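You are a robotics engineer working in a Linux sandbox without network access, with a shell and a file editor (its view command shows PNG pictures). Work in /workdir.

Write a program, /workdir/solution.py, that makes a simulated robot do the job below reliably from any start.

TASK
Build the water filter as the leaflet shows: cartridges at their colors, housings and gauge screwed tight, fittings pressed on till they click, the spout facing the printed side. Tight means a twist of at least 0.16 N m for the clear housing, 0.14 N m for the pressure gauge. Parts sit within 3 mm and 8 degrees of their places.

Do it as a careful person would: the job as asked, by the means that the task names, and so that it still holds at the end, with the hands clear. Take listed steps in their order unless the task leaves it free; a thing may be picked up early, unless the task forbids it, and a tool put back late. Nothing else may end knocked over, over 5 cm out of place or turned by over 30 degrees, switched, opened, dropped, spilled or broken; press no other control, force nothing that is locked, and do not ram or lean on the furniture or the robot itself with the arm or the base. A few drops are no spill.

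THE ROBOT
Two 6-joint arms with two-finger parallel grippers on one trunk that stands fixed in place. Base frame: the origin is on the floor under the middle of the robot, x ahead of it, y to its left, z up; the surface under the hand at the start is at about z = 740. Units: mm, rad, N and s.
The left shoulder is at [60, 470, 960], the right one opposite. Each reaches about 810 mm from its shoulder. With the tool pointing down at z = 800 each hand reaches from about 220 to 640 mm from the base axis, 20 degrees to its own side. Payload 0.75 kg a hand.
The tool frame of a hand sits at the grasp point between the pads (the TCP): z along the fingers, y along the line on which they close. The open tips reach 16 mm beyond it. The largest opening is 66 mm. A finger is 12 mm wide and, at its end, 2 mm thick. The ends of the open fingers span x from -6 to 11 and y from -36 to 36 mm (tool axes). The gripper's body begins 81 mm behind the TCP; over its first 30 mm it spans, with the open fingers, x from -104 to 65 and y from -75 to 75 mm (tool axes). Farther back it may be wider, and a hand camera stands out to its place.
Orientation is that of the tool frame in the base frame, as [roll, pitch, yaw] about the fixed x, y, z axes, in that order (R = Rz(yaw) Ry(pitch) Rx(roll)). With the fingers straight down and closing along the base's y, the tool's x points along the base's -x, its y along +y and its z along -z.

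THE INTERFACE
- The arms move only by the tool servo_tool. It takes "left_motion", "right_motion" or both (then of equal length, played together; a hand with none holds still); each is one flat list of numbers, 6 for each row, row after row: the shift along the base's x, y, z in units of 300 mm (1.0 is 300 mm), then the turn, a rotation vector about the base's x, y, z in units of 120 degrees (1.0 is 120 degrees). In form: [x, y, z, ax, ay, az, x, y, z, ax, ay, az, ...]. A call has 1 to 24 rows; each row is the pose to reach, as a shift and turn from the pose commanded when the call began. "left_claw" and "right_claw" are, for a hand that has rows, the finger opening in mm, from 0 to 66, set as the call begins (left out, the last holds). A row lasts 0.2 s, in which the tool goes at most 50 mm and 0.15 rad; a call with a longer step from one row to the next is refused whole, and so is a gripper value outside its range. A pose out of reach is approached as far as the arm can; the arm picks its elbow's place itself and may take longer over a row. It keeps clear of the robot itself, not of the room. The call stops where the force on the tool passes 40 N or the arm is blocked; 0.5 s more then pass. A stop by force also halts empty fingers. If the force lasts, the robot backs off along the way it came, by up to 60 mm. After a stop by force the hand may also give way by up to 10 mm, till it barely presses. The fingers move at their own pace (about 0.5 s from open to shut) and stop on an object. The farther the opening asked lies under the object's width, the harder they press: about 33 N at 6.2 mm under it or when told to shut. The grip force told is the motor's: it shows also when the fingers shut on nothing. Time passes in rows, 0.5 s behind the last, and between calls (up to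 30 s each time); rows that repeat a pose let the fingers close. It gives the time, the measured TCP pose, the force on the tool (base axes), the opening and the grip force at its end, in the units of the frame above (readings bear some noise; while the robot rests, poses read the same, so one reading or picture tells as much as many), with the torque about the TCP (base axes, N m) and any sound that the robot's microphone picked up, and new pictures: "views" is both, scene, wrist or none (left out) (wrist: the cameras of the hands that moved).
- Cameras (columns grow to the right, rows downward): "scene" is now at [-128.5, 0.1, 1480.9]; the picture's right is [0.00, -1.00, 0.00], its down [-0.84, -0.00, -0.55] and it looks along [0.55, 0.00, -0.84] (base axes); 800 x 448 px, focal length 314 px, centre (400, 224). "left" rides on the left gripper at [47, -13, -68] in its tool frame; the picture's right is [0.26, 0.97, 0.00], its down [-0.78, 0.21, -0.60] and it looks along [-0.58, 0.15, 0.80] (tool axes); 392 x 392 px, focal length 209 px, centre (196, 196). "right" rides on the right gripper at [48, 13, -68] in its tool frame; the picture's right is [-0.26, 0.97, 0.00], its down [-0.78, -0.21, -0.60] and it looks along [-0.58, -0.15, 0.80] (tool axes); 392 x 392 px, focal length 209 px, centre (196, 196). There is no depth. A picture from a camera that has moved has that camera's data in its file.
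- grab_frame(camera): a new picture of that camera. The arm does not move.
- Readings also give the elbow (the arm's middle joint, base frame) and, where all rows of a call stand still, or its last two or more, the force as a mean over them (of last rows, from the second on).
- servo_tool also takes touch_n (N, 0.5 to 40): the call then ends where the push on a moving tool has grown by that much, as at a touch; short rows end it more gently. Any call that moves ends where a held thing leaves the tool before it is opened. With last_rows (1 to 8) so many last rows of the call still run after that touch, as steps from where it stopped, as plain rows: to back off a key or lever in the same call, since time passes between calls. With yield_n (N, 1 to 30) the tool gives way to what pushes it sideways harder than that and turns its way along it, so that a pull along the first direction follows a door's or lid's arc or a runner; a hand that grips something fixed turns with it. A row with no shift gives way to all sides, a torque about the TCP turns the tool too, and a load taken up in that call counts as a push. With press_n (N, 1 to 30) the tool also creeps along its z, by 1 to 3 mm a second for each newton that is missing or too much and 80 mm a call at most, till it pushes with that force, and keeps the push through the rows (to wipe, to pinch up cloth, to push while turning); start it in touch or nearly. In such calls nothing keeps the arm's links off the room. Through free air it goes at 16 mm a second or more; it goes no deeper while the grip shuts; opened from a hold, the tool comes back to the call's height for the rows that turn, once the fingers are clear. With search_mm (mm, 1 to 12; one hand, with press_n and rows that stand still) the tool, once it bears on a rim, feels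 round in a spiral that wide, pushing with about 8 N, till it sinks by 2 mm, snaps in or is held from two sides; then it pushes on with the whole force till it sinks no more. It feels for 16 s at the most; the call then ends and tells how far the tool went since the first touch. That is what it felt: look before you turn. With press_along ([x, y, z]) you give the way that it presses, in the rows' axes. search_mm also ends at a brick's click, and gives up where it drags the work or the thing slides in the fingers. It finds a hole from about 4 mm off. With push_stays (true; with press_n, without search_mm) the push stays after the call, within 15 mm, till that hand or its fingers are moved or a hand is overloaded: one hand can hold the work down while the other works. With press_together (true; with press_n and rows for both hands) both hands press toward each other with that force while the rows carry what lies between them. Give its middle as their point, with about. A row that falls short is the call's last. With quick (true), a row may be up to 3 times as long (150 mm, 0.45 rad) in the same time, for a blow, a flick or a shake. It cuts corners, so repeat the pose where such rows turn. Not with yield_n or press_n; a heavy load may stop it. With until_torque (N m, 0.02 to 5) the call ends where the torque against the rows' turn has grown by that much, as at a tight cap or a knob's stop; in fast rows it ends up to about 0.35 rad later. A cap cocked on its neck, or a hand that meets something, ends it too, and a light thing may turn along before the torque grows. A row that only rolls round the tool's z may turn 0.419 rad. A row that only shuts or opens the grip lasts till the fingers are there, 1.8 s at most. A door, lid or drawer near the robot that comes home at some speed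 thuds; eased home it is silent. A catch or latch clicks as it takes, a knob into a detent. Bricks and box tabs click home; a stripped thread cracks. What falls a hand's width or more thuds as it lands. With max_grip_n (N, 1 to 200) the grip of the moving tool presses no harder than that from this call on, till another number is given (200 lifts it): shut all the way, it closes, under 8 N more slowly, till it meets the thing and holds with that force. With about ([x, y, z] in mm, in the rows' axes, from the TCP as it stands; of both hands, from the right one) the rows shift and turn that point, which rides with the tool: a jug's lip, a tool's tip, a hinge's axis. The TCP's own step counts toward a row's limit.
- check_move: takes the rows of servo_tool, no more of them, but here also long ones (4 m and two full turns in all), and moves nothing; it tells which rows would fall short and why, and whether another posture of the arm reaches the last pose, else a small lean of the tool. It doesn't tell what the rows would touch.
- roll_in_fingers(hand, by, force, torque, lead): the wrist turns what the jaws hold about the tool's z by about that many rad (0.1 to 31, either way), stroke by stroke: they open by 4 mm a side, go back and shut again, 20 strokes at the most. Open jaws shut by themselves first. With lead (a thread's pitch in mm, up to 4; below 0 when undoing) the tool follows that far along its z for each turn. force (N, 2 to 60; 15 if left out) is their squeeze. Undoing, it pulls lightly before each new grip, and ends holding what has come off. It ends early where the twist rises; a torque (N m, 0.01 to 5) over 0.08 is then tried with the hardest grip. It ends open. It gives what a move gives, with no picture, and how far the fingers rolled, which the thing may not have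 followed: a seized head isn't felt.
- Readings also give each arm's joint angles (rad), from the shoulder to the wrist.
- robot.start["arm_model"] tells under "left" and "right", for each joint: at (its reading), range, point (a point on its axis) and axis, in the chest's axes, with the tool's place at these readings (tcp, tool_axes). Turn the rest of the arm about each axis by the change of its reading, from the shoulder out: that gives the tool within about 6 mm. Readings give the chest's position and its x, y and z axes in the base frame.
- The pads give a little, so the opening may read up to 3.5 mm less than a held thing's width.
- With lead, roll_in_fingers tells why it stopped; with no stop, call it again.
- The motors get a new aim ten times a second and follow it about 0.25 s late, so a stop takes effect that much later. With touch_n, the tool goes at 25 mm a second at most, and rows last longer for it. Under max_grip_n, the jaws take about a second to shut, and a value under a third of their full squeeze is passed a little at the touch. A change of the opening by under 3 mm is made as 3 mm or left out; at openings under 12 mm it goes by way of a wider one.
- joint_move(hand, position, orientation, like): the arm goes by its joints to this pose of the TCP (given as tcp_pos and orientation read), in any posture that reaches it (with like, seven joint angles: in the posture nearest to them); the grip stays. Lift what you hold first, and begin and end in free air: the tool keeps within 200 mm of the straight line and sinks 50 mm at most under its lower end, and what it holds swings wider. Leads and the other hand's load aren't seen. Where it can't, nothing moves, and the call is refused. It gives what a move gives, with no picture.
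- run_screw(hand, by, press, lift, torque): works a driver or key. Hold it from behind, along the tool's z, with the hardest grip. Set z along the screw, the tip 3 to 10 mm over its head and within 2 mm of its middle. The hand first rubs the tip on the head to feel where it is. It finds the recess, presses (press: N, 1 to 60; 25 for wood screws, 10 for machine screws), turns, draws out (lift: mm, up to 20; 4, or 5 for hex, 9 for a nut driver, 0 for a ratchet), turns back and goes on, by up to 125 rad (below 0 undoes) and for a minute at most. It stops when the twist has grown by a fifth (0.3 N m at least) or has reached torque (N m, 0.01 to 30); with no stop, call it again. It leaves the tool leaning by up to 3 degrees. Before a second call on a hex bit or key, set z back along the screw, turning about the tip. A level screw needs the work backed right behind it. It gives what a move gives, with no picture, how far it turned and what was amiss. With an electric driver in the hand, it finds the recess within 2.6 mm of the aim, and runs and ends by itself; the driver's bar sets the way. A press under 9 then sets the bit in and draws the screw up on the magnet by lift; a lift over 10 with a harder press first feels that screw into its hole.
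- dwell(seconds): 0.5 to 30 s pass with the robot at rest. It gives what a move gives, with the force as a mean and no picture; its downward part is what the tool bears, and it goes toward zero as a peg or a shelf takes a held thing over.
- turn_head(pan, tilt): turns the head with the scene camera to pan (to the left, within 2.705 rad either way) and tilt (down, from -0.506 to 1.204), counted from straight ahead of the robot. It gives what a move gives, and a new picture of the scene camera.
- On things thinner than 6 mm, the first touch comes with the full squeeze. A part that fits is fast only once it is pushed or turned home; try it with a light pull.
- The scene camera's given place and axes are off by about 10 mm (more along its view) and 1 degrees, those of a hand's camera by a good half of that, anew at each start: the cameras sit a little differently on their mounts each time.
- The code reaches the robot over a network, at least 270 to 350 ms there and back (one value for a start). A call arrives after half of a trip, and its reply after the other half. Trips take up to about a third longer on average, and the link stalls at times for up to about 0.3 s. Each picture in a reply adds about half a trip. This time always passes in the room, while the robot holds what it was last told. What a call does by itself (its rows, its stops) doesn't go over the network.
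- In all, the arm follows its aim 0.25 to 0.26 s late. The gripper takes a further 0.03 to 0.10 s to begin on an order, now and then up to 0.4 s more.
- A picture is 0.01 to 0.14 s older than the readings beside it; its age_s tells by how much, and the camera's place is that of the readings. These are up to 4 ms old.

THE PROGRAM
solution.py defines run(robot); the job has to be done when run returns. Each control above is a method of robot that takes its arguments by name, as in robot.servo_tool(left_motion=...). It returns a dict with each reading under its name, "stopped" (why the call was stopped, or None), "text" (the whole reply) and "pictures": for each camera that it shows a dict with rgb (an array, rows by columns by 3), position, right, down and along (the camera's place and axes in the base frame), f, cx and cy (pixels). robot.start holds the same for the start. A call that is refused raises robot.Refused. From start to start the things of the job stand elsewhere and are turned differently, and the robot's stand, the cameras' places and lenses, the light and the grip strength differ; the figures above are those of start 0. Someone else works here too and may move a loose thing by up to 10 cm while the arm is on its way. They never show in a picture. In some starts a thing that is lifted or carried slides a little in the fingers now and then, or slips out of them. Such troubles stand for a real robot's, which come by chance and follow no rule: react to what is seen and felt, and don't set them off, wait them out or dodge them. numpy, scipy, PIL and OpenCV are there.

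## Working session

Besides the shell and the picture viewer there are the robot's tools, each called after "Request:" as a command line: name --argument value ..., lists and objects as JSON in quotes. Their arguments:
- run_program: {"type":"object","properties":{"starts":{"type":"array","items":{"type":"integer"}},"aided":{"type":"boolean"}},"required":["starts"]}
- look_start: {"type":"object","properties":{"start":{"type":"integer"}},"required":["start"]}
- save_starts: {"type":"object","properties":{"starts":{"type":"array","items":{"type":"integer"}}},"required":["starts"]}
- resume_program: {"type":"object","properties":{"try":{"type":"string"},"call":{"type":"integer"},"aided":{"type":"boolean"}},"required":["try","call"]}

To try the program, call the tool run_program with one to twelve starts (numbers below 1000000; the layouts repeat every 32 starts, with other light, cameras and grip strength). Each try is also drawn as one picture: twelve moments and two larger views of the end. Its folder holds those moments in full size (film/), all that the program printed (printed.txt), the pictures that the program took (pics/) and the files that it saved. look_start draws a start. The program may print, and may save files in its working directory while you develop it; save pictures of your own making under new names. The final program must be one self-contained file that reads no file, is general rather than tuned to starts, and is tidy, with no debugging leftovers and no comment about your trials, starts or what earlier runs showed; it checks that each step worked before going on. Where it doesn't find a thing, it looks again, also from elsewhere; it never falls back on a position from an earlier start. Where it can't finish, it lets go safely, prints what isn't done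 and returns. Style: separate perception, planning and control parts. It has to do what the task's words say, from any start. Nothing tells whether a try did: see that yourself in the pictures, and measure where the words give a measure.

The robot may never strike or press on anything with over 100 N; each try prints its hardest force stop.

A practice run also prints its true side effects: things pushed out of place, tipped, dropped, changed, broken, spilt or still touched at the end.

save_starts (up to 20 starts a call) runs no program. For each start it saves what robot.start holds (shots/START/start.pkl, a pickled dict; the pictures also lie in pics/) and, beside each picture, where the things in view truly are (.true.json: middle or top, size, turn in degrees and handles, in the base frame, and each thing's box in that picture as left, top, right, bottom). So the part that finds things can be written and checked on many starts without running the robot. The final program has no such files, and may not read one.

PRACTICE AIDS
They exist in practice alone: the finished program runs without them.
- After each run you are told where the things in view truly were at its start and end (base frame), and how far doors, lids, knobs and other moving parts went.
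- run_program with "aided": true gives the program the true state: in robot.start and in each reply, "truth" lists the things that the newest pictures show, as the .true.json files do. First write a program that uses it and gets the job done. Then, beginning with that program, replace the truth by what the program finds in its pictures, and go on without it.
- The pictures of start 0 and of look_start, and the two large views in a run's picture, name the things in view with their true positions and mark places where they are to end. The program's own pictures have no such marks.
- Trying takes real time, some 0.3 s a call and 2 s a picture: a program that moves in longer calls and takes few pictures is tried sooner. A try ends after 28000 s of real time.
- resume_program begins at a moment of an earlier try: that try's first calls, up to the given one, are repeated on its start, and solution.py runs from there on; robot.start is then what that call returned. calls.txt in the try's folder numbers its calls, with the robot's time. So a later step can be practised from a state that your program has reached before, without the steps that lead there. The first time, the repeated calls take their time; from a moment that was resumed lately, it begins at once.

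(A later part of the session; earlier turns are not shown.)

Request:
run_program --starts '[0,1,2,3,7,14,15,16]' --aided true

```text
start 0: the program ran to its end; ended at 3106 s after 1726 calls; force stops 0; side effects: none; picture: runs/031_start0/film.png
truly, at the start (base frame, mm): filter base middle [432.0, 57.0, 775.0], turned -90.0 degrees; rubber seal middle [306.0, 459.0, 744.0], turned -147.0 degrees; white cartridge middle [601.0, 367.0, 785.0], turned 104.0 degrees; blue centering cap middle [289.0, 189.0, 748.0], turned -48.0 degrees; rubber seal middle [408.0, 413.0, 744.0], turned 44.0 degrees; black cartridge middle [635.0, 476.0, 785.0], turned 85.0 degrees; blue centering cap middle [351.0, 335.0, 748.0], turned -115.0 degrees; rubber seal middle [271.0, 365.0, 744.0], turned 120.0 degrees; orange cartridge middle [609.0, 170.0, 785.0], turned -153.0 degrees; blue centering cap middle [513.0, 328.0, 748.0], turned 21.0 degrees; inlet elbow middle [235.0, 102.0, 749.0], turned -106.0 degrees; red port cap middle [288.0, 48.0, 749.0], turned -126.0 degrees; green flow knob middle [309.0, -224.0, 751.0], turned -172.0 degrees; pressure gauge middle [396.0, -260.0, 756.0], turned 146.0 degrees; clear housing middle [599.0, -63.0, 768.0], turned 103.0 degrees; clear housing middle [666.0, -195.0, 768.0], turned -10.0 degrees
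truly, at the end (base frame, mm): filter base middle [433.0, 210.0, 775.0], turned -105.0 degrees; white cartridge middle [482.0, 287.0, 834.0], turned 89.0 degrees; black cartridge middle [460.0, 202.0, 834.0], turned 56.0 degrees; orange cartridge middle [436.0, 117.0, 834.0], turned -169.0 degrees; inlet elbow middle [425.0, 349.0, 781.0], turned -104.0 degrees; red port cap middle [390.0, 221.0, 776.0], turned -111.0 degrees; green flow knob middle [374.0, 161.0, 777.0], turned -142.0 degrees; pressure gauge middle [406.0, 281.0, 782.0], turned -153.0 degrees; clear housing middle [437.0, 117.0, 832.0], turned 76.0 degrees; clear housing middle [460.0, 202.0, 832.0], turned -40.0 degrees; clear housing middle [483.0, 287.0, 832.0], turned -12.0 degrees; chrome spout middle [341.0, 106.0, 833.0], turned -104.0 degrees
Trying again: the inlet elbow is not where it was
Trying again: the inlet elbow is not where it was
Trying again: the inlet elbow is not where it was
Trying again: a pose is out of reach
Trying again: a pose is out of reach
The filter is built.

start 1: the program ran to its end; ended at 2811 s after 1603 calls; force stops 0; side effects: none; picture: runs/031_start1/film.png
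truly, at the start (base frame, mm): filter base middle [479.0, -22.0, 775.0], turned 90.0 degrees; rubber seal middle [359.0, 66.0, 744.0], turned -109.0 degrees; white cartridge middle [670.0, 235.0, 785.0], turned -91.0 degrees; blue centering cap middle [622.0, 14.0, 748.0], turned 171.0 degrees; rubber seal middle [412.0, 159.0, 744.0], turned -4.0 degrees; black cartridge middle [638.0, 517.0, 785.0], turned -148.0 degrees; blue centering cap middle [506.0, 291.0, 748.0], turned 7.0 degrees; rubber seal middle [359.0, 215.0, 744.0], turned 110.0 degrees; orange cartridge middle [526.0, 219.0, 785.0], turned 51.0 degrees; blue centering cap middle [630.0, 370.0, 748.0], turned 87.0 degrees; inlet elbow middle [341.0, -77.0, 749.0], turned 48.0 degrees; red port cap middle [455.0, -232.0, 749.0], turned -111.0 degrees; green flow knob middle [346.0, 2.0, 751.0], turned 5.0 degrees; pressure gauge middle [579.0, -228.0, 756.0], turned 129.0 degrees; clear housing middle [633.0, -126.0, 768.0], turned 176.0 degrees; clear housing middle [728.0, -257.0, 768.0], turned -133.0 degrees
truly, at the end (base frame, mm): filter base middle [379.0, -25.0, 775.0], turned 87.0 degrees; white cartridge middle [347.0, -111.0, 834.0], turned -137.0 degrees; blue centering cap middle [355.0, 65.0, 882.0], turned -12.0 degrees; rubber seal middle [355.0, 64.0, 785.0], turned 39.0 degrees; black cartridge middle [351.0, -23.0, 834.0], turned 148.0 degrees; rubber seal middle [351.0, -23.0, 785.0], turned 86.0 degrees; orange cartridge middle [355.0, 65.0, 834.0], turned 34.0 degrees; blue centering cap middle [351.0, -23.0, 882.0], turned 37.0 degrees; red port cap middle [423.0, -27.0, 776.0], turned -69.0 degrees; green flow knob middle [426.0, 35.0, 777.0], turned 17.0 degrees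; pressure gauge middle [420.0, -89.0, 782.0], turned 141.0 degrees; clear housing middle [347.0, -111.0, 832.0], turned 69.0 degrees; clear housing middle [351.0, -23.0, 832.0], turned 57.0 degrees; clear housing middle [355.0, 65.0, 832.0], turned -30.0 degrees; chrome spout middle [446.0, 96.0, 833.0], turned 85.0 degrees
Trying again: the clear housing of stage 1 does not sit well
Trying again: the clear housing of stage 2 does not sit well
The filter is built.

start 2: the program ran to its end; ended at 1562 s after 855 calls; force stops 1, the hardest at 40 N; side effects: none; picture: runs/031_start2/film.png
truly, at the start (base frame, mm): filter base middle [483.0, 32.0, 775.0], turned -11.0 degrees; rubber seal middle [337.0, 189.0, 744.0], turned 138.0 degrees; white cartridge middle [437.0, 535.0, 785.0], turned 54.0 degrees; blue centering cap middle [479.0, 275.0, 748.0], turned 50.0 degrees; rubber seal middle [399.0, 189.0, 744.0], turned 178.0 degrees; black cartridge middle [661.0, 556.0, 785.0], turned -9.0 degrees; blue centering cap middle [363.0, 299.0, 748.0], turned 68.0 degrees; rubber seal middle [547.0, 668.0, 744.0], turned 33.0 degrees; orange cartridge middle [619.0, 349.0, 785.0], turned 136.0 degrees; blue centering cap middle [323.0, 569.0, 748.0], turned -141.0 degrees; inlet elbow middle [459.0, 207.0, 749.0], turned -16.0 degrees; red port cap middle [292.0, -270.0, 749.0], turned -154.0 degrees; green flow knob middle [323.0, -192.0, 751.0], turned -170.0 degrees; pressure gauge middle [435.0, -111.0, 756.0], turned -16.0 degrees; clear housing middle [706.0, -150.0, 768.0], turned 137.0 degrees; clear housing middle [545.0, -154.0, 768.0], turned -75.0 degrees
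truly, at the end (base frame, mm): filter base middle [334.0, -4.0, 775.0], turned 91.0 degrees; rubber seal middle [337.0, 189.0, 744.0], turned 138.0 degrees; white cartridge middle [437.0, 535.0, 785.0], turned 54.0 degrees; blue centering cap middle [479.0, 275.0, 748.0], turned 50.0 degrees; rubber seal middle [399.0, 189.0, 744.0], turned 178.0 degrees; black cartridge middle [661.0, 556.0, 785.0], turned -9.0 degrees; blue centering cap middle [363.0, 299.0, 748.0], turned 68.0 degrees; rubber seal middle [547.0, 668.0, 744.0], turned 33.0 degrees; orange cartridge middle [619.0, 349.0, 785.0], turned 136.0 degrees; blue centering cap middle [323.0, 569.0, 748.0], turned -141.0 degrees; inlet elbow middle [381.0, -136.0, 781.0], turned 91.0 degrees; red port cap middle [378.0, -4.0, 776.0], turned -154.0 degrees; green flow knob middle [377.0, 58.0, 777.0], turned 108.0 degrees; pressure gauge middle [379.0, -65.0, 782.0], turned -17.0 degrees; clear housing middle [706.0, -150.0, 768.0], turned 137.0 degrees; clear housing middle [545.0, -154.0, 768.0], turned -75.0 degrees
Trying again: stopped in row 2 (right hand): the force on the tool passed its limit at 40 N (the readings are from after the stop); the commanded pose is now the measured one
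Trying again: a pose is out of reach
Trying again: a pose is out of reach
Trying again: a pose is out of reach
Trying again: a pose is out of reach
Trying again: a pose is out of reach
Trying again: a pose is out of reach
Trying again: a pose is out of reach
Trying again: a pose is out of reach
Trying again: a pose is out of reach
Trying again: a pose is out of reach
Trying again: a pose is out of reach
Trying again: a pose is out of reach
Trying again: a pose is out of reach
Giving up: too many tries
Not done: pressure gauge, rubber seal of stage 1, rubber seal of stage 2, rubber seal of stage 3, white cartridge of stage 1, black cartridge of stage 2, orange cartridge of stage 3, blue cap of stage 1, blue cap of stage 2, blue cap of stage 3, clear housing of stage 1, clear housing of stage 2, clear housing of stage 3, spout

start 3: the program ran to its end; ended at 1526 s after 811 calls; force stops 0; side effects: none; picture: runs/031_start3/film.png
truly, at the start (base frame, mm): filter base middle [429.0, -41.0, 775.0], turned 175.0 degrees; rubber seal middle [589.0, 182.0, 744.0], turned -179.0 degrees; white cartridge middle [389.0, 231.0, 785.0], turned -54.0 degrees; blue centering cap middle [269.0, 103.0, 748.0], turned 14.0 degrees; rubber seal middle [426.0, 349.0, 744.0], turned -48.0 degrees; black cartridge middle [266.0, 304.0, 785.0], turned 88.0 degrees; blue centering cap middle [523.0, 255.0, 748.0], turned -27.0 degrees; rubber seal middle [272.0, 230.0, 744.0], turned 73.0 degrees; orange cartridge middle [497.0, 165.0, 785.0], turned -12.0 degrees; blue centering cap middle [518.0, 345.0, 748.0], turned -41.0 degrees; inlet elbow middle [361.0, -155.0, 749.0], turned -10.0 degrees; red port cap middle [245.0, -256.0, 749.0], turned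 28.0 degrees; green flow knob middle [288.0, -187.0, 751.0], turned -142.0 degrees; pressure gauge middle [502.0, -337.0, 756.0], turned -65.0 degrees; clear housing middle [554.0, -209.0, 768.0], turned 50.0 degrees; clear housing middle [651.0, -329.0, 768.0], turned -170.0 degrees
truly, at the end (base frame, mm): filter base middle [353.0, 29.0, 775.0], turned 88.0 degrees; white cartridge middle [389.0, 231.0, 785.0], turned -54.0 degrees; blue centering cap middle [463.0, 600.0, 748.0], turned 59.0 degrees; rubber seal middle [426.0, 349.0, 744.0], turned -48.0 degrees; black cartridge middle [266.0, 304.0, 785.0], turned 88.0 degrees; blue centering cap middle [523.0, 255.0, 748.0], turned -27.0 degrees; rubber seal middle [272.0, 230.0, 744.0], turned 73.0 degrees; orange cartridge middle [497.0, 165.0, 785.0], turned -12.0 degrees; blue centering cap middle [518.0, 345.0, 748.0], turned -41.0 degrees; inlet elbow middle [391.0, -105.0, 781.0], turned 86.0 degrees; red port cap middle [397.0, 28.0, 776.0], turned -91.0 degrees; green flow knob middle [399.0, 90.0, 777.0], turned 94.0 degrees; pressure gauge middle [394.0, -34.0, 782.0], turned -22.0 degrees; clear housing middle [554.0, -209.0, 768.0], turned 50.0 degrees; clear housing middle [651.0, -329.0, 768.0], turned -170.0 degrees; clear housing middle [679.0, -462.0, 769.0], turned -110.0 degrees
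Trying again: a pose is out of reach
Trying again: a pose is out of reach
Trying again: a pose is out of reach
Trying again: a pose is out of reach
Trying again: a pose is out of reach
Trying again: a pose is out of reach
Trying again: a pose is out of reach
Trying again: a pose is out of reach
Trying again: a pose is out of reach
Trying again: a pose is out of reach
Trying again: a pose is out of reach
Trying again: a pose is out of reach
Trying again: a pose is out of reach
Giving up: too many tries
Not done: pressure gauge, rubber seal of stage 1, rubber seal of stage 2, rubber seal of stage 3, white cartridge of stage 1, black cartridge of stage 2, orange cartridge of stage 3, blue cap of stage 1, blue cap of stage 2, blue cap of stage 3, clear housing of stage 1, clear housing of stage 2, clear housing of stage 3, spout

start 7: the program ran to its end; ended at 844 s after 347 calls; force stops 3, the hardest at 40 N; side effects: none; picture: runs/031_start7/film.png
truly, at the start (base frame, mm): filter base middle [405.0, 0.0, 775.0], turned -90.0 degrees; rubber seal middle [210.0, -20.0, 744.0], turned -129.0 degrees; white cartridge middle [536.0, 408.0, 785.0], turned -148.0 degrees; blue centering cap middle [279.0, 168.0, 748.0], turned -92.0 degrees; rubber seal middle [531.0, 56.0, 744.0], turned -39.0 degrees; black cartridge middle [395.0, 480.0, 785.0], turned 50.0 degrees; blue centering cap middle [249.0, 53.0, 748.0], turned -30.0 degrees; rubber seal middle [426.0, 308.0, 744.0], turned 46.0 degrees; orange cartridge middle [444.0, 224.0, 785.0], turned -64.0 degrees; blue centering cap middle [362.0, 215.0, 748.0], turned 117.0 degrees; inlet elbow middle [261.0, -419.0, 749.0], turned 130.0 degrees; red port cap middle [271.0, -88.0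, 749.0], turned -156.0 degrees; green flow knob middle [237.0, -156.0, 751.0], turned -91.0 degrees; pressure gauge middle [379.0, -280.0, 756.0], turned 125.0 degrees; clear housing middle [477.0, -238.0, 768.0], turned 79.0 degrees; clear housing middle [603.0, -324.0, 768.0], turned -46.0 degrees
truly, at the end (base frame, mm): filter base middle [360.0, -53.0, 775.0], turned -87.0 degrees; rubber seal middle [210.0, -20.0, 744.0], turned -129.0 degrees; white cartridge middle [536.0, 408.0, 785.0], turned -148.0 degrees; blue centering cap middle [279.0, 168.0, 748.0], turned -92.0 degrees; rubber seal middle [531.0, 56.0, 744.0], turned -39.0 degrees; black cartridge middle [395.0, 480.0, 785.0], turned 50.0 degrees; blue centering cap middle [249.0, 53.0, 748.0], turned -30.0 degrees; rubber seal middle [426.0, 308.0, 744.0], turned 46.0 degrees; orange cartridge middle [444.0, 224.0, 785.0], turned -64.0 degrees; blue centering cap middle [362.0, 215.0, 748.0], turned 117.0 degrees; inlet elbow middle [309.0, 77.0, 781.0], turned -85.0 degrees; red port cap middle [271.0, -88.0, 749.0], turned -156.0 degrees; green flow knob middle [237.0, -156.0, 751.0], turned -91.0 degrees; pressure gauge middle [379.0, -280.0, 756.0], turned 125.0 degrees; clear housing middle [246.0, 258.0, 805.0], turned -75.0 degrees; clear housing middle [603.0, -324.0, 768.0], turned -46.0 degrees
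Trying again: stopped in row 2 (right hand): the force on the tool passed its limit at 40 N (the readings are from after the stop); the commanded pose is now the measured one
Trying again: stopped in row 7 (right hand): the force on the tool passed its limit at 40 N (the readings are from after the stop); the commanded pose is now the measured one
Trying again: the inlet elbow is not where it was
Trying again: no hand can take the inlet elbow
Trying again: no hand can take the inlet elbow
Trying again: no hand can take the inlet elbow
Trying again: no hand can take the inlet elbow
Trying again: no hand can take the inlet elbow
Trying again: no hand can take the inlet elbow
Trying again: no hand can take the inlet elbow
Trying again: no hand can take the inlet elbow
Trying again: no hand can take the inlet elbow
Trying again: no hand can take the inlet elbow
Giving up: too many tries
Not done: inlet elbow, red port cap, green flow knob, pressure gauge, rubber seal of stage 1, rubber seal of stage 2, rubber seal of stage 3, white cartridge of stage 1, black cartridge of stage 2, orange cartridge of stage 3, blue cap of stage 1, blue cap of stage 2, blue cap of stage 3, clear housing of stage 1, clear housing of stage 2, clear housing of stage 3, spout

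start 14: the program ran to its end; ended at 1447 s after 769 calls; force stops 1, the hardest at 40 N; side effects: none; picture: runs/031_start14/film.png
truly, at the start (base frame, mm): filter base middle [318.0, -28.0, 775.0], turned -83.0 degrees; rubber seal middle [443.0, 195.0, 744.0], turned -82.0 degrees; white cartridge middle [368.0, 220.0, 785.0], turned 138.0 degrees; blue centering cap middle [262.0, 246.0, 748.0], turned 66.0 degrees; rubber seal middle [300.0, 332.0, 744.0], turned -113.0 degrees; black cartridge middle [489.0, 301.0, 785.0], turned -2.0 degrees; blue centering cap middle [624.0, 293.0, 748.0], turned 125.0 degrees; rubber seal middle [609.0, 380.0, 744.0], turned 165.0 degrees; orange cartridge middle [496.0, 144.0, 785.0], turned -179.0 degrees; blue centering cap middle [499.0, 410.0, 748.0], turned -9.0 degrees; inlet elbow middle [473.0, -370.0, 749.0], turned 90.0 degrees; red port cap middle [343.0, -220.0, 749.0], turned -88.0 degrees; green flow knob middle [267.0, -296.0, 751.0], turned -30.0 degrees; pressure gauge middle [388.0, -283.0, 756.0], turned -39.0 degrees; clear housing middle [498.0, -151.0, 768.0], turned 101.0 degrees; clear housing middle [489.0, -295.0, 805.0], turned -87.0 degrees
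truly, at the end (base frame, mm): filter base middle [337.0, -10.0, 775.0], turned -83.0 degrees; rubber seal middle [375.0, -94.0, 806.0], turned 88.0 degrees; white cartridge middle [368.0, 220.0, 785.0], turned 138.0 degrees; blue centering cap middle [262.0, 246.0, 748.0], turned 66.0 degrees; rubber seal middle [365.0, -7.0, 785.0], turned -151.0 degrees; black cartridge middle [489.0, 301.0, 785.0], turned -2.0 degrees; blue centering cap middle [624.0, 293.0, 748.0], turned 125.0 degrees; rubber seal middle [354.0, 81.0, 785.0], turned 128.0 degrees; orange cartridge middle [625.0, 416.0, 785.0], turned -164.0 degrees; blue centering cap middle [499.0, 410.0, 748.0], turned -9.0 degrees; inlet elbow middle [277.0, 116.0, 781.0], turned -82.0 degrees; red port cap middle [293.0, -16.0, 776.0], turned -82.0 degrees; green flow knob middle [301.0, -77.0, 777.0], turned -10.0 degrees; pressure gauge middle [286.0, 46.0, 782.0], turned 119.0 degrees; clear housing middle [498.0, -151.0, 768.0], turned 101.0 degrees; clear housing middle [489.0, -295.0, 805.0], turned -87.0 degrees
Trying again: stopped in row 2 (right hand): the force on the tool passed its limit at 40 N (the readings are from after the stop); the commanded pose is now the measured one
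Trying again: a pose is out of reach
Trying again: the orange cartridge is not where it was
Trying again: the rubber seal of stage 3 does not sit well
Giving up: too many tries
Not done: rubber seal of stage 3, white cartridge of stage 1, black cartridge of stage 2, orange cartridge of stage 3, blue cap of stage 1, blue cap of stage 2, blue cap of stage 3, clear housing of stage 1, clear housing of stage 2, clear housing of stage 3, spout

start 15: the program ran to its end; ended at 1010 s after 513 calls; force stops 0; side effects: none; picture: runs/031_start15/film.png
truly, at the start (base frame, mm): filter base middle [389.0, 25.0, 775.0], turned -85.0 degrees; rubber seal middle [254.0, 138.0, 744.0], turned 90.0 degrees; white cartridge middle [489.0, 358.0, 785.0], turned 5.0 degrees; blue centering cap middle [249.0, -38.0, 748.0], turned -164.0 degrees; rubber seal middle [338.0, 282.0, 744.0], turned -156.0 degrees; black cartridge middle [516.0, 516.0, 785.0], turned 87.0 degrees; blue centering cap middle [428.0, 237.0, 748.0], turned 22.0 degrees; rubber seal middle [283.0, 376.0, 744.0], turned -114.0 degrees; orange cartridge middle [519.0, 253.0, 785.0], turned -68.0 degrees; blue centering cap middle [235.0, 82.0, 748.0], turned 88.0 degrees; inlet elbow middle [239.0, -187.0, 749.0], turned 96.0 degrees; red port cap middle [528.0, -24.0, 749.0], turned 28.0 degrees; green flow knob middle [532.0, -200.0, 751.0], turned -150.0 degrees; pressure gauge middle [354.0, -305.0, 756.0], turned 163.0 degrees; clear housing middle [423.0, -221.0, 768.0], turned 173.0 degrees; clear housing middle [535.0, -363.0, 768.0], turned -43.0 degrees
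truly, at the end (base frame, mm): filter base middle [369.0, 48.0, 775.0], turned -91.0 degrees; rubber seal middle [254.0, 138.0, 744.0], turned 90.0 degrees; white cartridge middle [489.0, 358.0, 785.0], turned 5.0 degrees; blue centering cap middle [249.0, -38.0, 748.0], turned -164.0 degrees; rubber seal middle [398.0, 136.0, 807.0], turned -153.0 degrees; black cartridge middle [516.0, 516.0, 785.0], turned 87.0 degrees; blue centering cap middle [428.0, 237.0, 748.0], turned 22.0 degrees; rubber seal middle [283.0, 376.0, 744.0], turned -114.0 degrees; orange cartridge middle [519.0, 253.0, 785.0], turned -68.0 degrees; blue centering cap middle [235.0, 82.0, 748.0], turned 88.0 degrees; inlet elbow middle [327.0, 182.0, 781.0], turned -90.0 degrees; red port cap middle [325.0, 49.0, 776.0], turned 45.0 degrees; green flow knob middle [324.0, -13.0, 777.0], turned -136.0 degrees; pressure gauge middle [326.0, 111.0, 782.0], turned 27.0 degrees; clear housing middle [423.0, -221.0, 768.0], turned 173.0 degrees; clear housing middle [535.0, -363.0, 768.0], turned -43.0 degrees
Trying again: the rubber seal of stage 1 does not sit well
Giving up: too many tries
Not done: rubber seal of stage 1, rubber seal of stage 2, rubber seal of stage 3, white cartridge of stage 1, black cartridge of stage 2, orange cartridge of stage 3, blue cap of stage 1, blue cap of stage 2, blue cap of stage 3, clear housing of stage 1, clear housing of stage 2, clear housing of stage 3, spout

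start 16: the program ran to its end; ended at 3053 s after 1513 calls; force stops 0; side effects: none; picture: runs/031_start16/film.png
truly, at the start (base frame, mm): filter base middle [459.0, 88.0, 775.0], turned -59.0 degrees; rubber seal middle [268.0, 98.0, 744.0], turned 179.0 degrees; white cartridge middle [370.0, 439.0, 785.0], turned -162.0 degrees; blue centering cap middle [287.0, 511.0, 748.0], turned 72.0 degrees; rubber seal middle [375.0, 293.0, 744.0], turned -5.0 degrees; black cartridge middle [497.0, 390.0, 785.0], turned 89.0 degrees; blue centering cap middle [362.0, 538.0, 748.0], turned -109.0 degrees; rubber seal middle [508.0, 460.0, 744.0], turned -54.0 degrees; orange cartridge middle [471.0, 304.0, 785.0], turned -40.0 degrees; blue centering cap middle [286.0, 440.0, 748.0], turned 83.0 degrees; inlet elbow middle [369.0, -379.0, 749.0], turned 102.0 degrees; red port cap middle [392.0, -118.0, 749.0], turned -99.0 degrees; green flow knob middle [267.0, 40.0, 751.0], turned -132.0 degrees; pressure gauge middle [304.0, -170.0, 756.0], turned 56.0 degrees; clear housing middle [624.0, -130.0, 768.0], turned 6.0 degrees; clear housing middle [667.0, -224.0, 768.0], turned -179.0 degrees
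truly, at the end (base frame, mm): filter base middle [401.0, 186.0, 775.0], turned -53.0 degrees; rubber seal middle [423.0, 203.0, 785.0], turned 172.0 degrees; white cartridge middle [370.0, 273.0, 834.0], turned 160.0 degrees; black cartridge middle [423.0, 202.0, 834.0], turned 67.0 degrees; rubber seal middle [476.0, 133.0, 785.0], turned -12.0 degrees; orange cartridge middle [477.0, 133.0, 834.0], turned -92.0 degrees; inlet elbow middle [286.0, 264.0, 781.0], turned -52.0 degrees; red port cap middle [366.0, 159.0, 776.0], turned 30.0 degrees; green flow knob middle [404.0, 110.0, 777.0], turned -155.0 degrees; pressure gauge middle [329.0, 208.0, 782.0], turned 94.0 degrees; clear housing middle [477.0, 133.0, 832.0], turned -75.0 degrees; clear housing middle [423.0, 203.0, 832.0], turned -22.0 degrees; clear housing middle [370.0, 273.0, 832.0], turned -7.0 degrees; chrome spout middle [309.0, -494.0, 807.0], turned -53.0 degrees
Trying again: the rubber seal is not where it was
Trying again: the spout is not where it was
Trying again: the spout is not where it was
Trying again: the spout is not where it was
Trying again: the spout is not where it was
Trying again: the spout is not where it was
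Trying again: the spout is not where it was
Trying again: the spout is not where it was
Trying again: the spout is not where it was
Trying again: the spout is not where it was
Trying again: the spout is not where it was
Trying again: the spout is not where it was
Trying again: the spout is not where it was
Trying again: the spout is not where it was
Giving up: too many tries
Not done: spout
```

```bash
cd /workdir/runs; for s in 2 3; do echo == $s; grep -n "STEP pressure gauge part" -m1 -A32 031_start$s/t.txt | cut -c1-220; done
```

```text
== 2
146:STEP pressure gauge part [452 p66 991s]
147-    base p67 share 0.92 n323 moved [0.3 0.2 0. ] est-true [ 2.2 -2.8] -0.4
148-      STOP stopped in row 3 (right hand): the torque grew by the amount asked; the commanded pose is 
149-    tighten True tw 0.39 M 0.61 turn 6.4 total 2.98 [530 p67 1153s]
150-      REACH ["right hand out of reach, approached as far as the arm can: row 1 (row 1: the arm can't take that pose from this posture; short by 0.0 mm and 0.07 rad)"]
151-!! Trying again: a pose is out of reach [532 p67 1156s]
152-STEP pressure gauge part [538 p67 1164s]
153-    base p68 share 0.92 n333 moved [ 0.1 -0.2 -0. ] est-true [ 2.4 -2.7] -0.4
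154-      STOP stopped in row 2 (right hand): the torque grew by the amount asked; the commanded pose is 
155-    tighten True tw 0.42 M 0.56 turn 5.3 total 0.01 [558 p68 1198s]
156-      REACH ["right hand out of reach, approached as far as the arm can: row 1 (row 1: the arm can't take that pose from this posture; short by 0.0 mm and 0.07 rad)"]
157-!! Trying again: a pose is out of reach [560 p68 1201s]
158-STEP pressure gauge part [566 p68 1210s]
159-    base p69 share 0.93 n331 moved [-0.3  0.1 -0. ] est-true [ 2.3 -3. ] -0.4
160-      STOP stopped in row 2 (right hand): the torque grew by the amount asked; the commanded pose is 
161-    tighten True tw 0.37 M 0.6 turn 3.5 total 0.00 [583 p69 1239s]
162-      REACH ["right hand out of reach, approached as far as the arm can: row 1 (row 1: the arm can't take that pose from this posture; short by 0.0 mm and 0.07 rad)"]
163-!! Trying again: a pose is out of reach [585 p69 1242s]
164-STEP pressure gauge part [591 p69 1251s]
165-    base p70 share 0.92 n329 moved [-0.1  0.1  0.1] est-true [ 2.2 -3.1] -0.4
166-      STOP stopped in row 2 (right hand): the torque grew by the amount asked; the commanded pose is 
167-    tighten True tw 0.37 M 0.56 turn 5.1 total 0.01 [608 p70 1282s]
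168-      REACH ["right hand out of reach, approached as far as the arm can: row 1 (row 1: the arm can't take that pose from this posture; short by 0.0 mm and 0.052 rad)"]
169-!! Trying again: a pose is out of reach [610 p70 1285s]
170-STEP pressure gauge part [616 p70 1294s]
171-    base p71 share 0.92 n328 moved [ 0.2 -0.2 -0.1] est-true [ 2.4 -2.9] -0.5
172-      STOP stopped in row 2 (right hand): the torque grew by the amount asked; the commanded pose is 
173-    tighten True tw 0.43 M 0.55 turn 6.1 total 0.01 [633 p71 1326s]
174-      REACH ["right hand out of reach, approached as far as the arm can: row 1 (row 1: the arm can't take that pose from this posture; short by 0.0 mm and 0.07 rad)"]
175-!! Trying again: a pose is out of reach [635 p71 1329s]
176-STEP pressure gauge part [641 p71 1338s]
177-    base p72 share 0.93 n329 moved [0.2 0.  0. ] est-true [ 2.4 -2.6] -0.5
178-      STOP stopped in row 2 (right hand): the torque grew by the amount asked; the commanded pose is 
== 3
116:STEP pressure gauge part [370 p58 862s]
117-    base p59 share 0.94 n346 moved [-0.1  0.6  0.1] est-true [-2.5  0.9] -0.1
118-      STOP stopped in row 3 (right hand): the torque grew by the amount asked; the commanded pose is 
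119-    tighten True tw 0.43 M 0.65 turn 6.4 total 2.98 [453 p59 1040s]
120-      REACH ["right hand out of reach, approached as far as the arm can: row 1 (row 1: the arm can't take that pose from this posture; short by 0.0 mm and 0.07 rad)"]
121-!! Trying again: a pose is out of reach [455 p59 1043s]
122-STEP pressure gauge part [461 p59 1052s]
123-    base p60 share 0.95 n349 moved [-0.1 -0.3  0. ] est-true [-2.2  0.8] -0.1
124-      STOP stopped in row 2 (right hand): the torque grew by the amount asked; the commanded pose is 
125-    tighten True tw 0.44 M 0.59 turn 5.3 total 0.01 [488 p60 1093s]
126-      REACH ["right hand out of reach, approached as far as the arm can: row 1 (row 1: the arm can't take that pose from this posture; short by 0.0 mm and 0.07 rad)"]
127-!! Trying again: a pose is out of reach [490 p60 1097s]
128-STEP pressure gauge part [496 p60 1107s]
129-    base p61 share 0.94 n350 moved [-0.1  0.  -0. ] est-true [-2.2  0.7] -0.1
130-      STOP stopped in row 2 (right hand): the torque grew by the amount asked; the commanded pose is 
131-    tighten True tw 0.38 M 0.71 turn 6.9 total 0.01 [512 p61 1141s]
132-      REACH ["right hand out of reach, approached as far as the arm can: row 1 (row 1: the arm can't take that pose from this posture; short by 0.0 mm and 0.07 rad)"]
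133-!! Trying again: a pose is out of reach [514 p61 1144s]
134-STEP pressure gauge part [520 p61 1154s]
135-    base p62 share 0.94 n348 moved [-0.  0. -0.] est-true [-2.3  0.6] -0.1
136-      STOP stopped in row 2 (right hand): the torque grew by the amount asked; the commanded pose is 
137-    tighten True tw 0.42 M 0.61 turn 2.6 total 0.01 [536 p62 1184s]
138-      REACH ["right hand out of reach, approached as far as the arm can: row 1 (row 1: the arm can't take that pose from this posture; short by 0.0 mm and 0.07 rad)"]
139-!! Trying again: a pose is out of reach [538 p62 1187s]
140-STEP pressure gauge part [544 p62 1199s]
141-    base p63 share 0.95 n351 moved [ 0.1  0.  -0. ] est-true [-2.3  0.7] -0.1
142-      STOP stopped in row 2 (right hand): the torque grew by the amount asked; the commanded pose is 
143-    tighten True tw 0.39 M 0.63 turn 4.5 total 0.00 [562 p63 1230s]
144-      REACH ["right hand out of reach, approached as far as the arm can: row 1 (row 1: the arm can't take that pose from this posture; short by 0.0 mm and 0.07 rad)"]
145-!! Trying again: a pose is out of reach [564 p63 1234s]
146-STEP pressure gauge part [570 p63 1243s]
147-    base p64 share 0.95 n349 moved [ 0.2 -0.1 -0.1] est-true [-2.1  0.9] -0.2
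148-      STOP stopped in row 2 (right hand): the torque grew by the amount asked; the commanded pose is 
```

View /workdir/runs/031_start0/film.png

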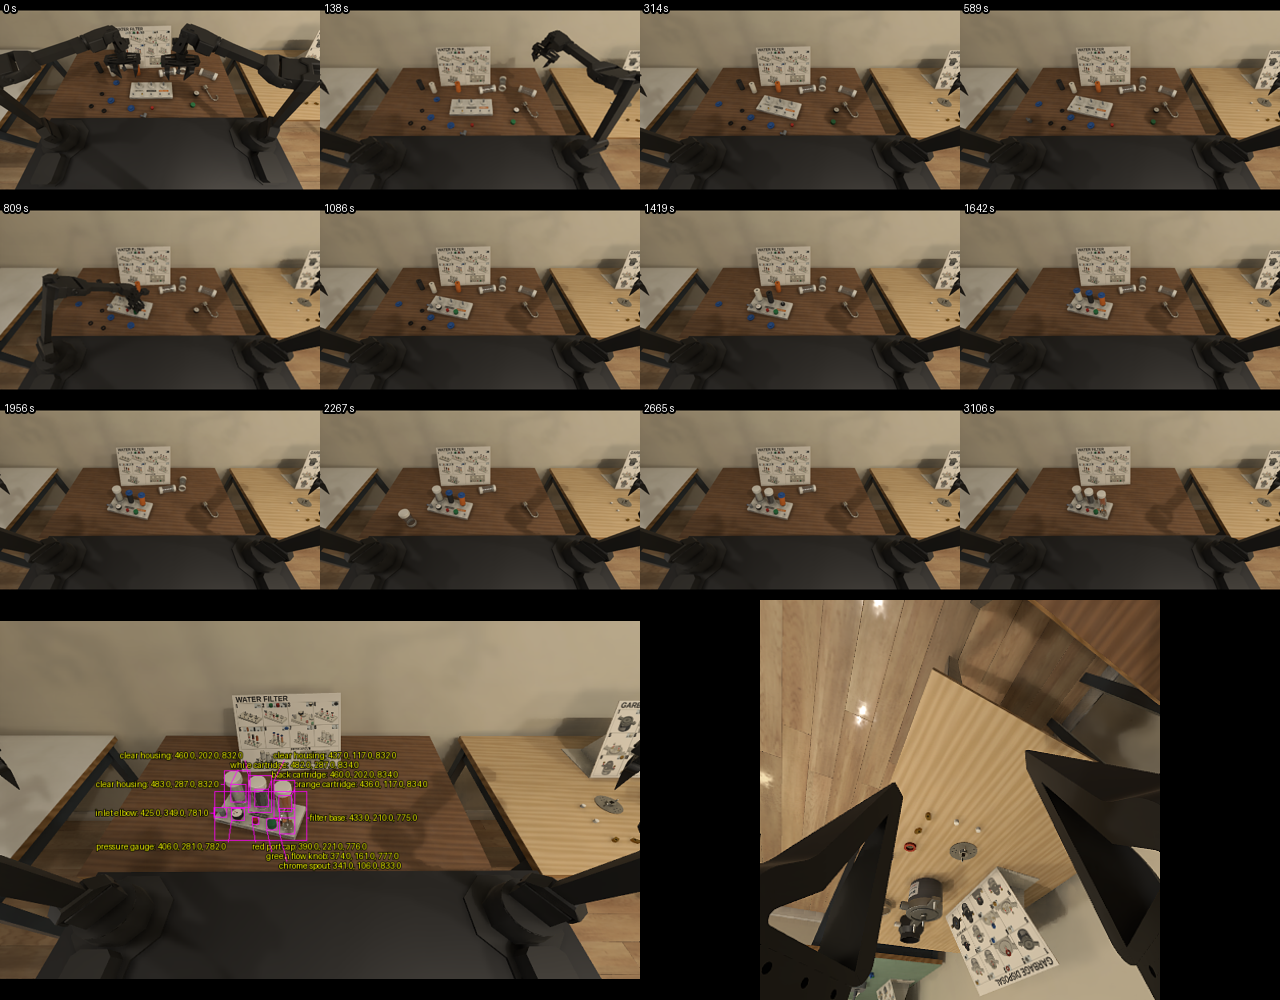

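```bash
cd /workdir/runs; sed -n 522,536p 031_start2/calls.txt | cut -c1-330; grep -h -B3 -A1 REACH 031_start0/t.txt 031_start14/t.txt | cut -c1-250; grep -h tighten 031_*/t.txt | grep -v "total 0.0" | cut -c1-100
```

```text
522 972.8 s servo_tool
523 974.4 s servo_tool
524 975.8 s servo_tool
525 976.8 s servo_tool
526 977.8 s servo_tool
527 978.8 s servo_tool
528 979.9 s servo_tool
529 981.1 s servo_tool
530 982.1 s servo_tool
531 983.7 s servo_tool
532 984.7 s joint_move
533 985.7 s servo_tool
534 987.3 s servo_tool
535 988.9 s servo_tool
536 993.3 s servo_tool
    base p66 share 1.00 n200 moved [ 0.   0.1 -0.1] est-true [-0.1  2.2] 0.1
      STOP stopped in row 3 (left hand): the torque grew by the amount asked; the commanded pose is n
    tighten True tw 0.39 M 0.41 turn 5.2 total 3.02 [550 p66 1256s]
      REACH ["left hand out of reach, approached as far as the arm can: row 1 (row 1: the arm can't take that pose from this posture; short by 0.0 mm and 0.07 rad)"]
!! Trying again: a pose is out of reach [552 p66 1260s]
    tighten True tw 0.36 M 0.59 turn 13.2 total 2.97 [509 p80 1219s]
    tighten True tw 0.43 M 0.64 turn 7.4 total 3.03 [1024 p146 2665s]
    tighten True tw 0.43 M 0.63 turn 14.7 total 2.96 [1458 p183 4155s]
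    tighten True tw 0.40 M 0.6 turn 12.2 total 3.00 [1665 p198 5144s]
    tighten True tw 0.42 M 0.53 turn 8.0 total 3.01 [473 p63 1048s]
    tighten True tw 0.44 M 0.59 turn 15.7 total 2.96 [1111 p141 2860s]
    tighten True tw 0.43 M 0.68 turn 7.4 total 2.98 [1301 p153 3733s]
    tighten True tw 0.42 M 0.59 turn 12.4 total 3.00 [1516 p169 4606s]
    tighten True tw 0.39 M 0.41 turn 5.2 total 3.02 [550 p66 1256s]
    tighten True tw 0.36 M 0.6 turn 6.8 total 3.01 [471 p59 1089s]
    tighten True tw 0.39 M 0.54 turn 10.3 total 2.97 [456 p66 979s]
    tighten True tw 0.40 M 0.61 turn 14.7 total 2.96 [983 p134 2330s]
    tighten True tw 0.38 M 0.51 turn 5.8 total 3.02 [1142 p146 2984s]
    tighten True tw 0.40 M 0.63 turn 11.4 total 2.97 [1334 p162 3742s]
    tighten True tw 0.39 M 0.61 turn 6.4 total 2.98 [530 p67 1153s]
    tighten True tw 0.43 M 0.65 turn 6.4 total 2.98 [453 p59 1040s]
```

```bash
cd /workdir; sed -n 1,75p src/10_models.py
```

```text
# ========================================================================================== models

SHOULDER = {'left': pose(60, 470, 960), 'right': pose(60, -470, 960)}
JOINT_SIGN = {'left': np.array([-1, 1, 1, -1, 1, -1]), 'right': np.ones(6)}
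JOINT_LOW = np.array([-3.054, -1.815, 0.035, -3.054, -1.832, -3.054])
JOINT_HIGH = np.array([3.054, 1.2217, 3.106, 3.054, 2.199, 3.054])
ELBOW_OFFSET, LINK, HAND_LENGTH = 60.0, 300.0, 200.0
MAX_OPENING = 66.0


def links(q):
    """Frames of the six links and of the tool, seen from the shoulder."""
    q = np.moveaxis(np.asarray(q), -1, 0)
    waist = rot_z(q[0])
    upper = waist @ rot_y(q[1])
    fore = upper @ pose(ELBOW_OFFSET, 0, LINK) @ rot_y(q[2])
    roll = fore @ pose(z=LINK) @ rot_z(q[3])
    pitch = roll @ rot_y(q[4])
    hand = pitch @ rot_z(q[5])
    return waist, upper, fore, roll, pitch, hand, hand @ pose(z=HAND_LENGTH)


def forward(q):
    return links(q)[-1]


def solve_arm(T):
    """Joint angles (elbow up, wrist bent down) for tool poses seen from the shoulder; NaN out of reach."""
    wrist = T[..., :3, 3] - HAND_LENGTH * T[..., :3, 2]
    upper, offset = np.hypot(ELBOW_OFFSET, LINK), np.arctan2(ELBOW_OFFSET, LINK)
    cosine = (length(wrist) ** 2 - upper ** 2 - LINK ** 2) / (2 * upper * LINK)
    bend = np.arccos(np.where(np.abs(cosine) <= 1, cosine, np.nan))
    q1 = np.arctan2(wrist[..., 1], wrist[..., 0])
    q2 = (np.arctan2(length(wrist[..., :2]), wrist[..., 2]) - offset
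          - np.arctan2(LINK * np.sin(bend), upper + LINK * np.cos(bend)))
    q3 = bend + offset
    M = rot_y(-q2 - q3) @ rot_z(-q1) @ T
    return np.stack([q1, q2, q3, np.arctan2(M[..., 1, 2], M[..., 0, 2]), np.arccos(np.clip(M[..., 2, 2], -1, 1)),
                     np.arctan2(M[..., 2, 1], -M[..., 2, 0])], -1)


def joint_axes(q):
    frames = links(q)
    axes = np.array([F[:3, k] for F, k in zip(frames, (2, 1, 1, 2, 1, 2))])
    return axes, np.array([F[:3, 3] for F in frames[:6]]), frames


def jacobian(q, point=(0, 0, 0)):
    """Shift of a point of the tool, and turn of the tool, for each joint's motion."""
    axes, origins, frames = joint_axes(q)
    return np.vstack([np.cross(axes, carry(frames[-1], point) - origins).T, axes.T])


def gravity_torques(q):
    axes, origins, frames = joint_axes(q)
    torques = np.zeros(6)
    for kg, link, centre in ((0.79, 1, (20, 0, 227)), (0.74, 2, (0, 0, 186)), (0.115, 4, (0, 0, 45)),
                             (0.75, 5, (-10, 0, 100))):
        moments = np.cross(carry(frames[link], centre) - origins, (0, 0, -9.81e-3 * kg))
        torques[:link + 1] += (axes * moments).sum(1)[:link + 1]
    return torques


@dataclass(eq=False)
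class Solid:
    """A convex piece of a thing. Only sharp ones have an outline that can be measured."""
    vertices: np.ndarray
    material: str
    sharp: bool = True

    @cached_property
    def planes(self):
        return np.unique(ConvexHull(self.vertices).equations.round(5), axis=0)
```

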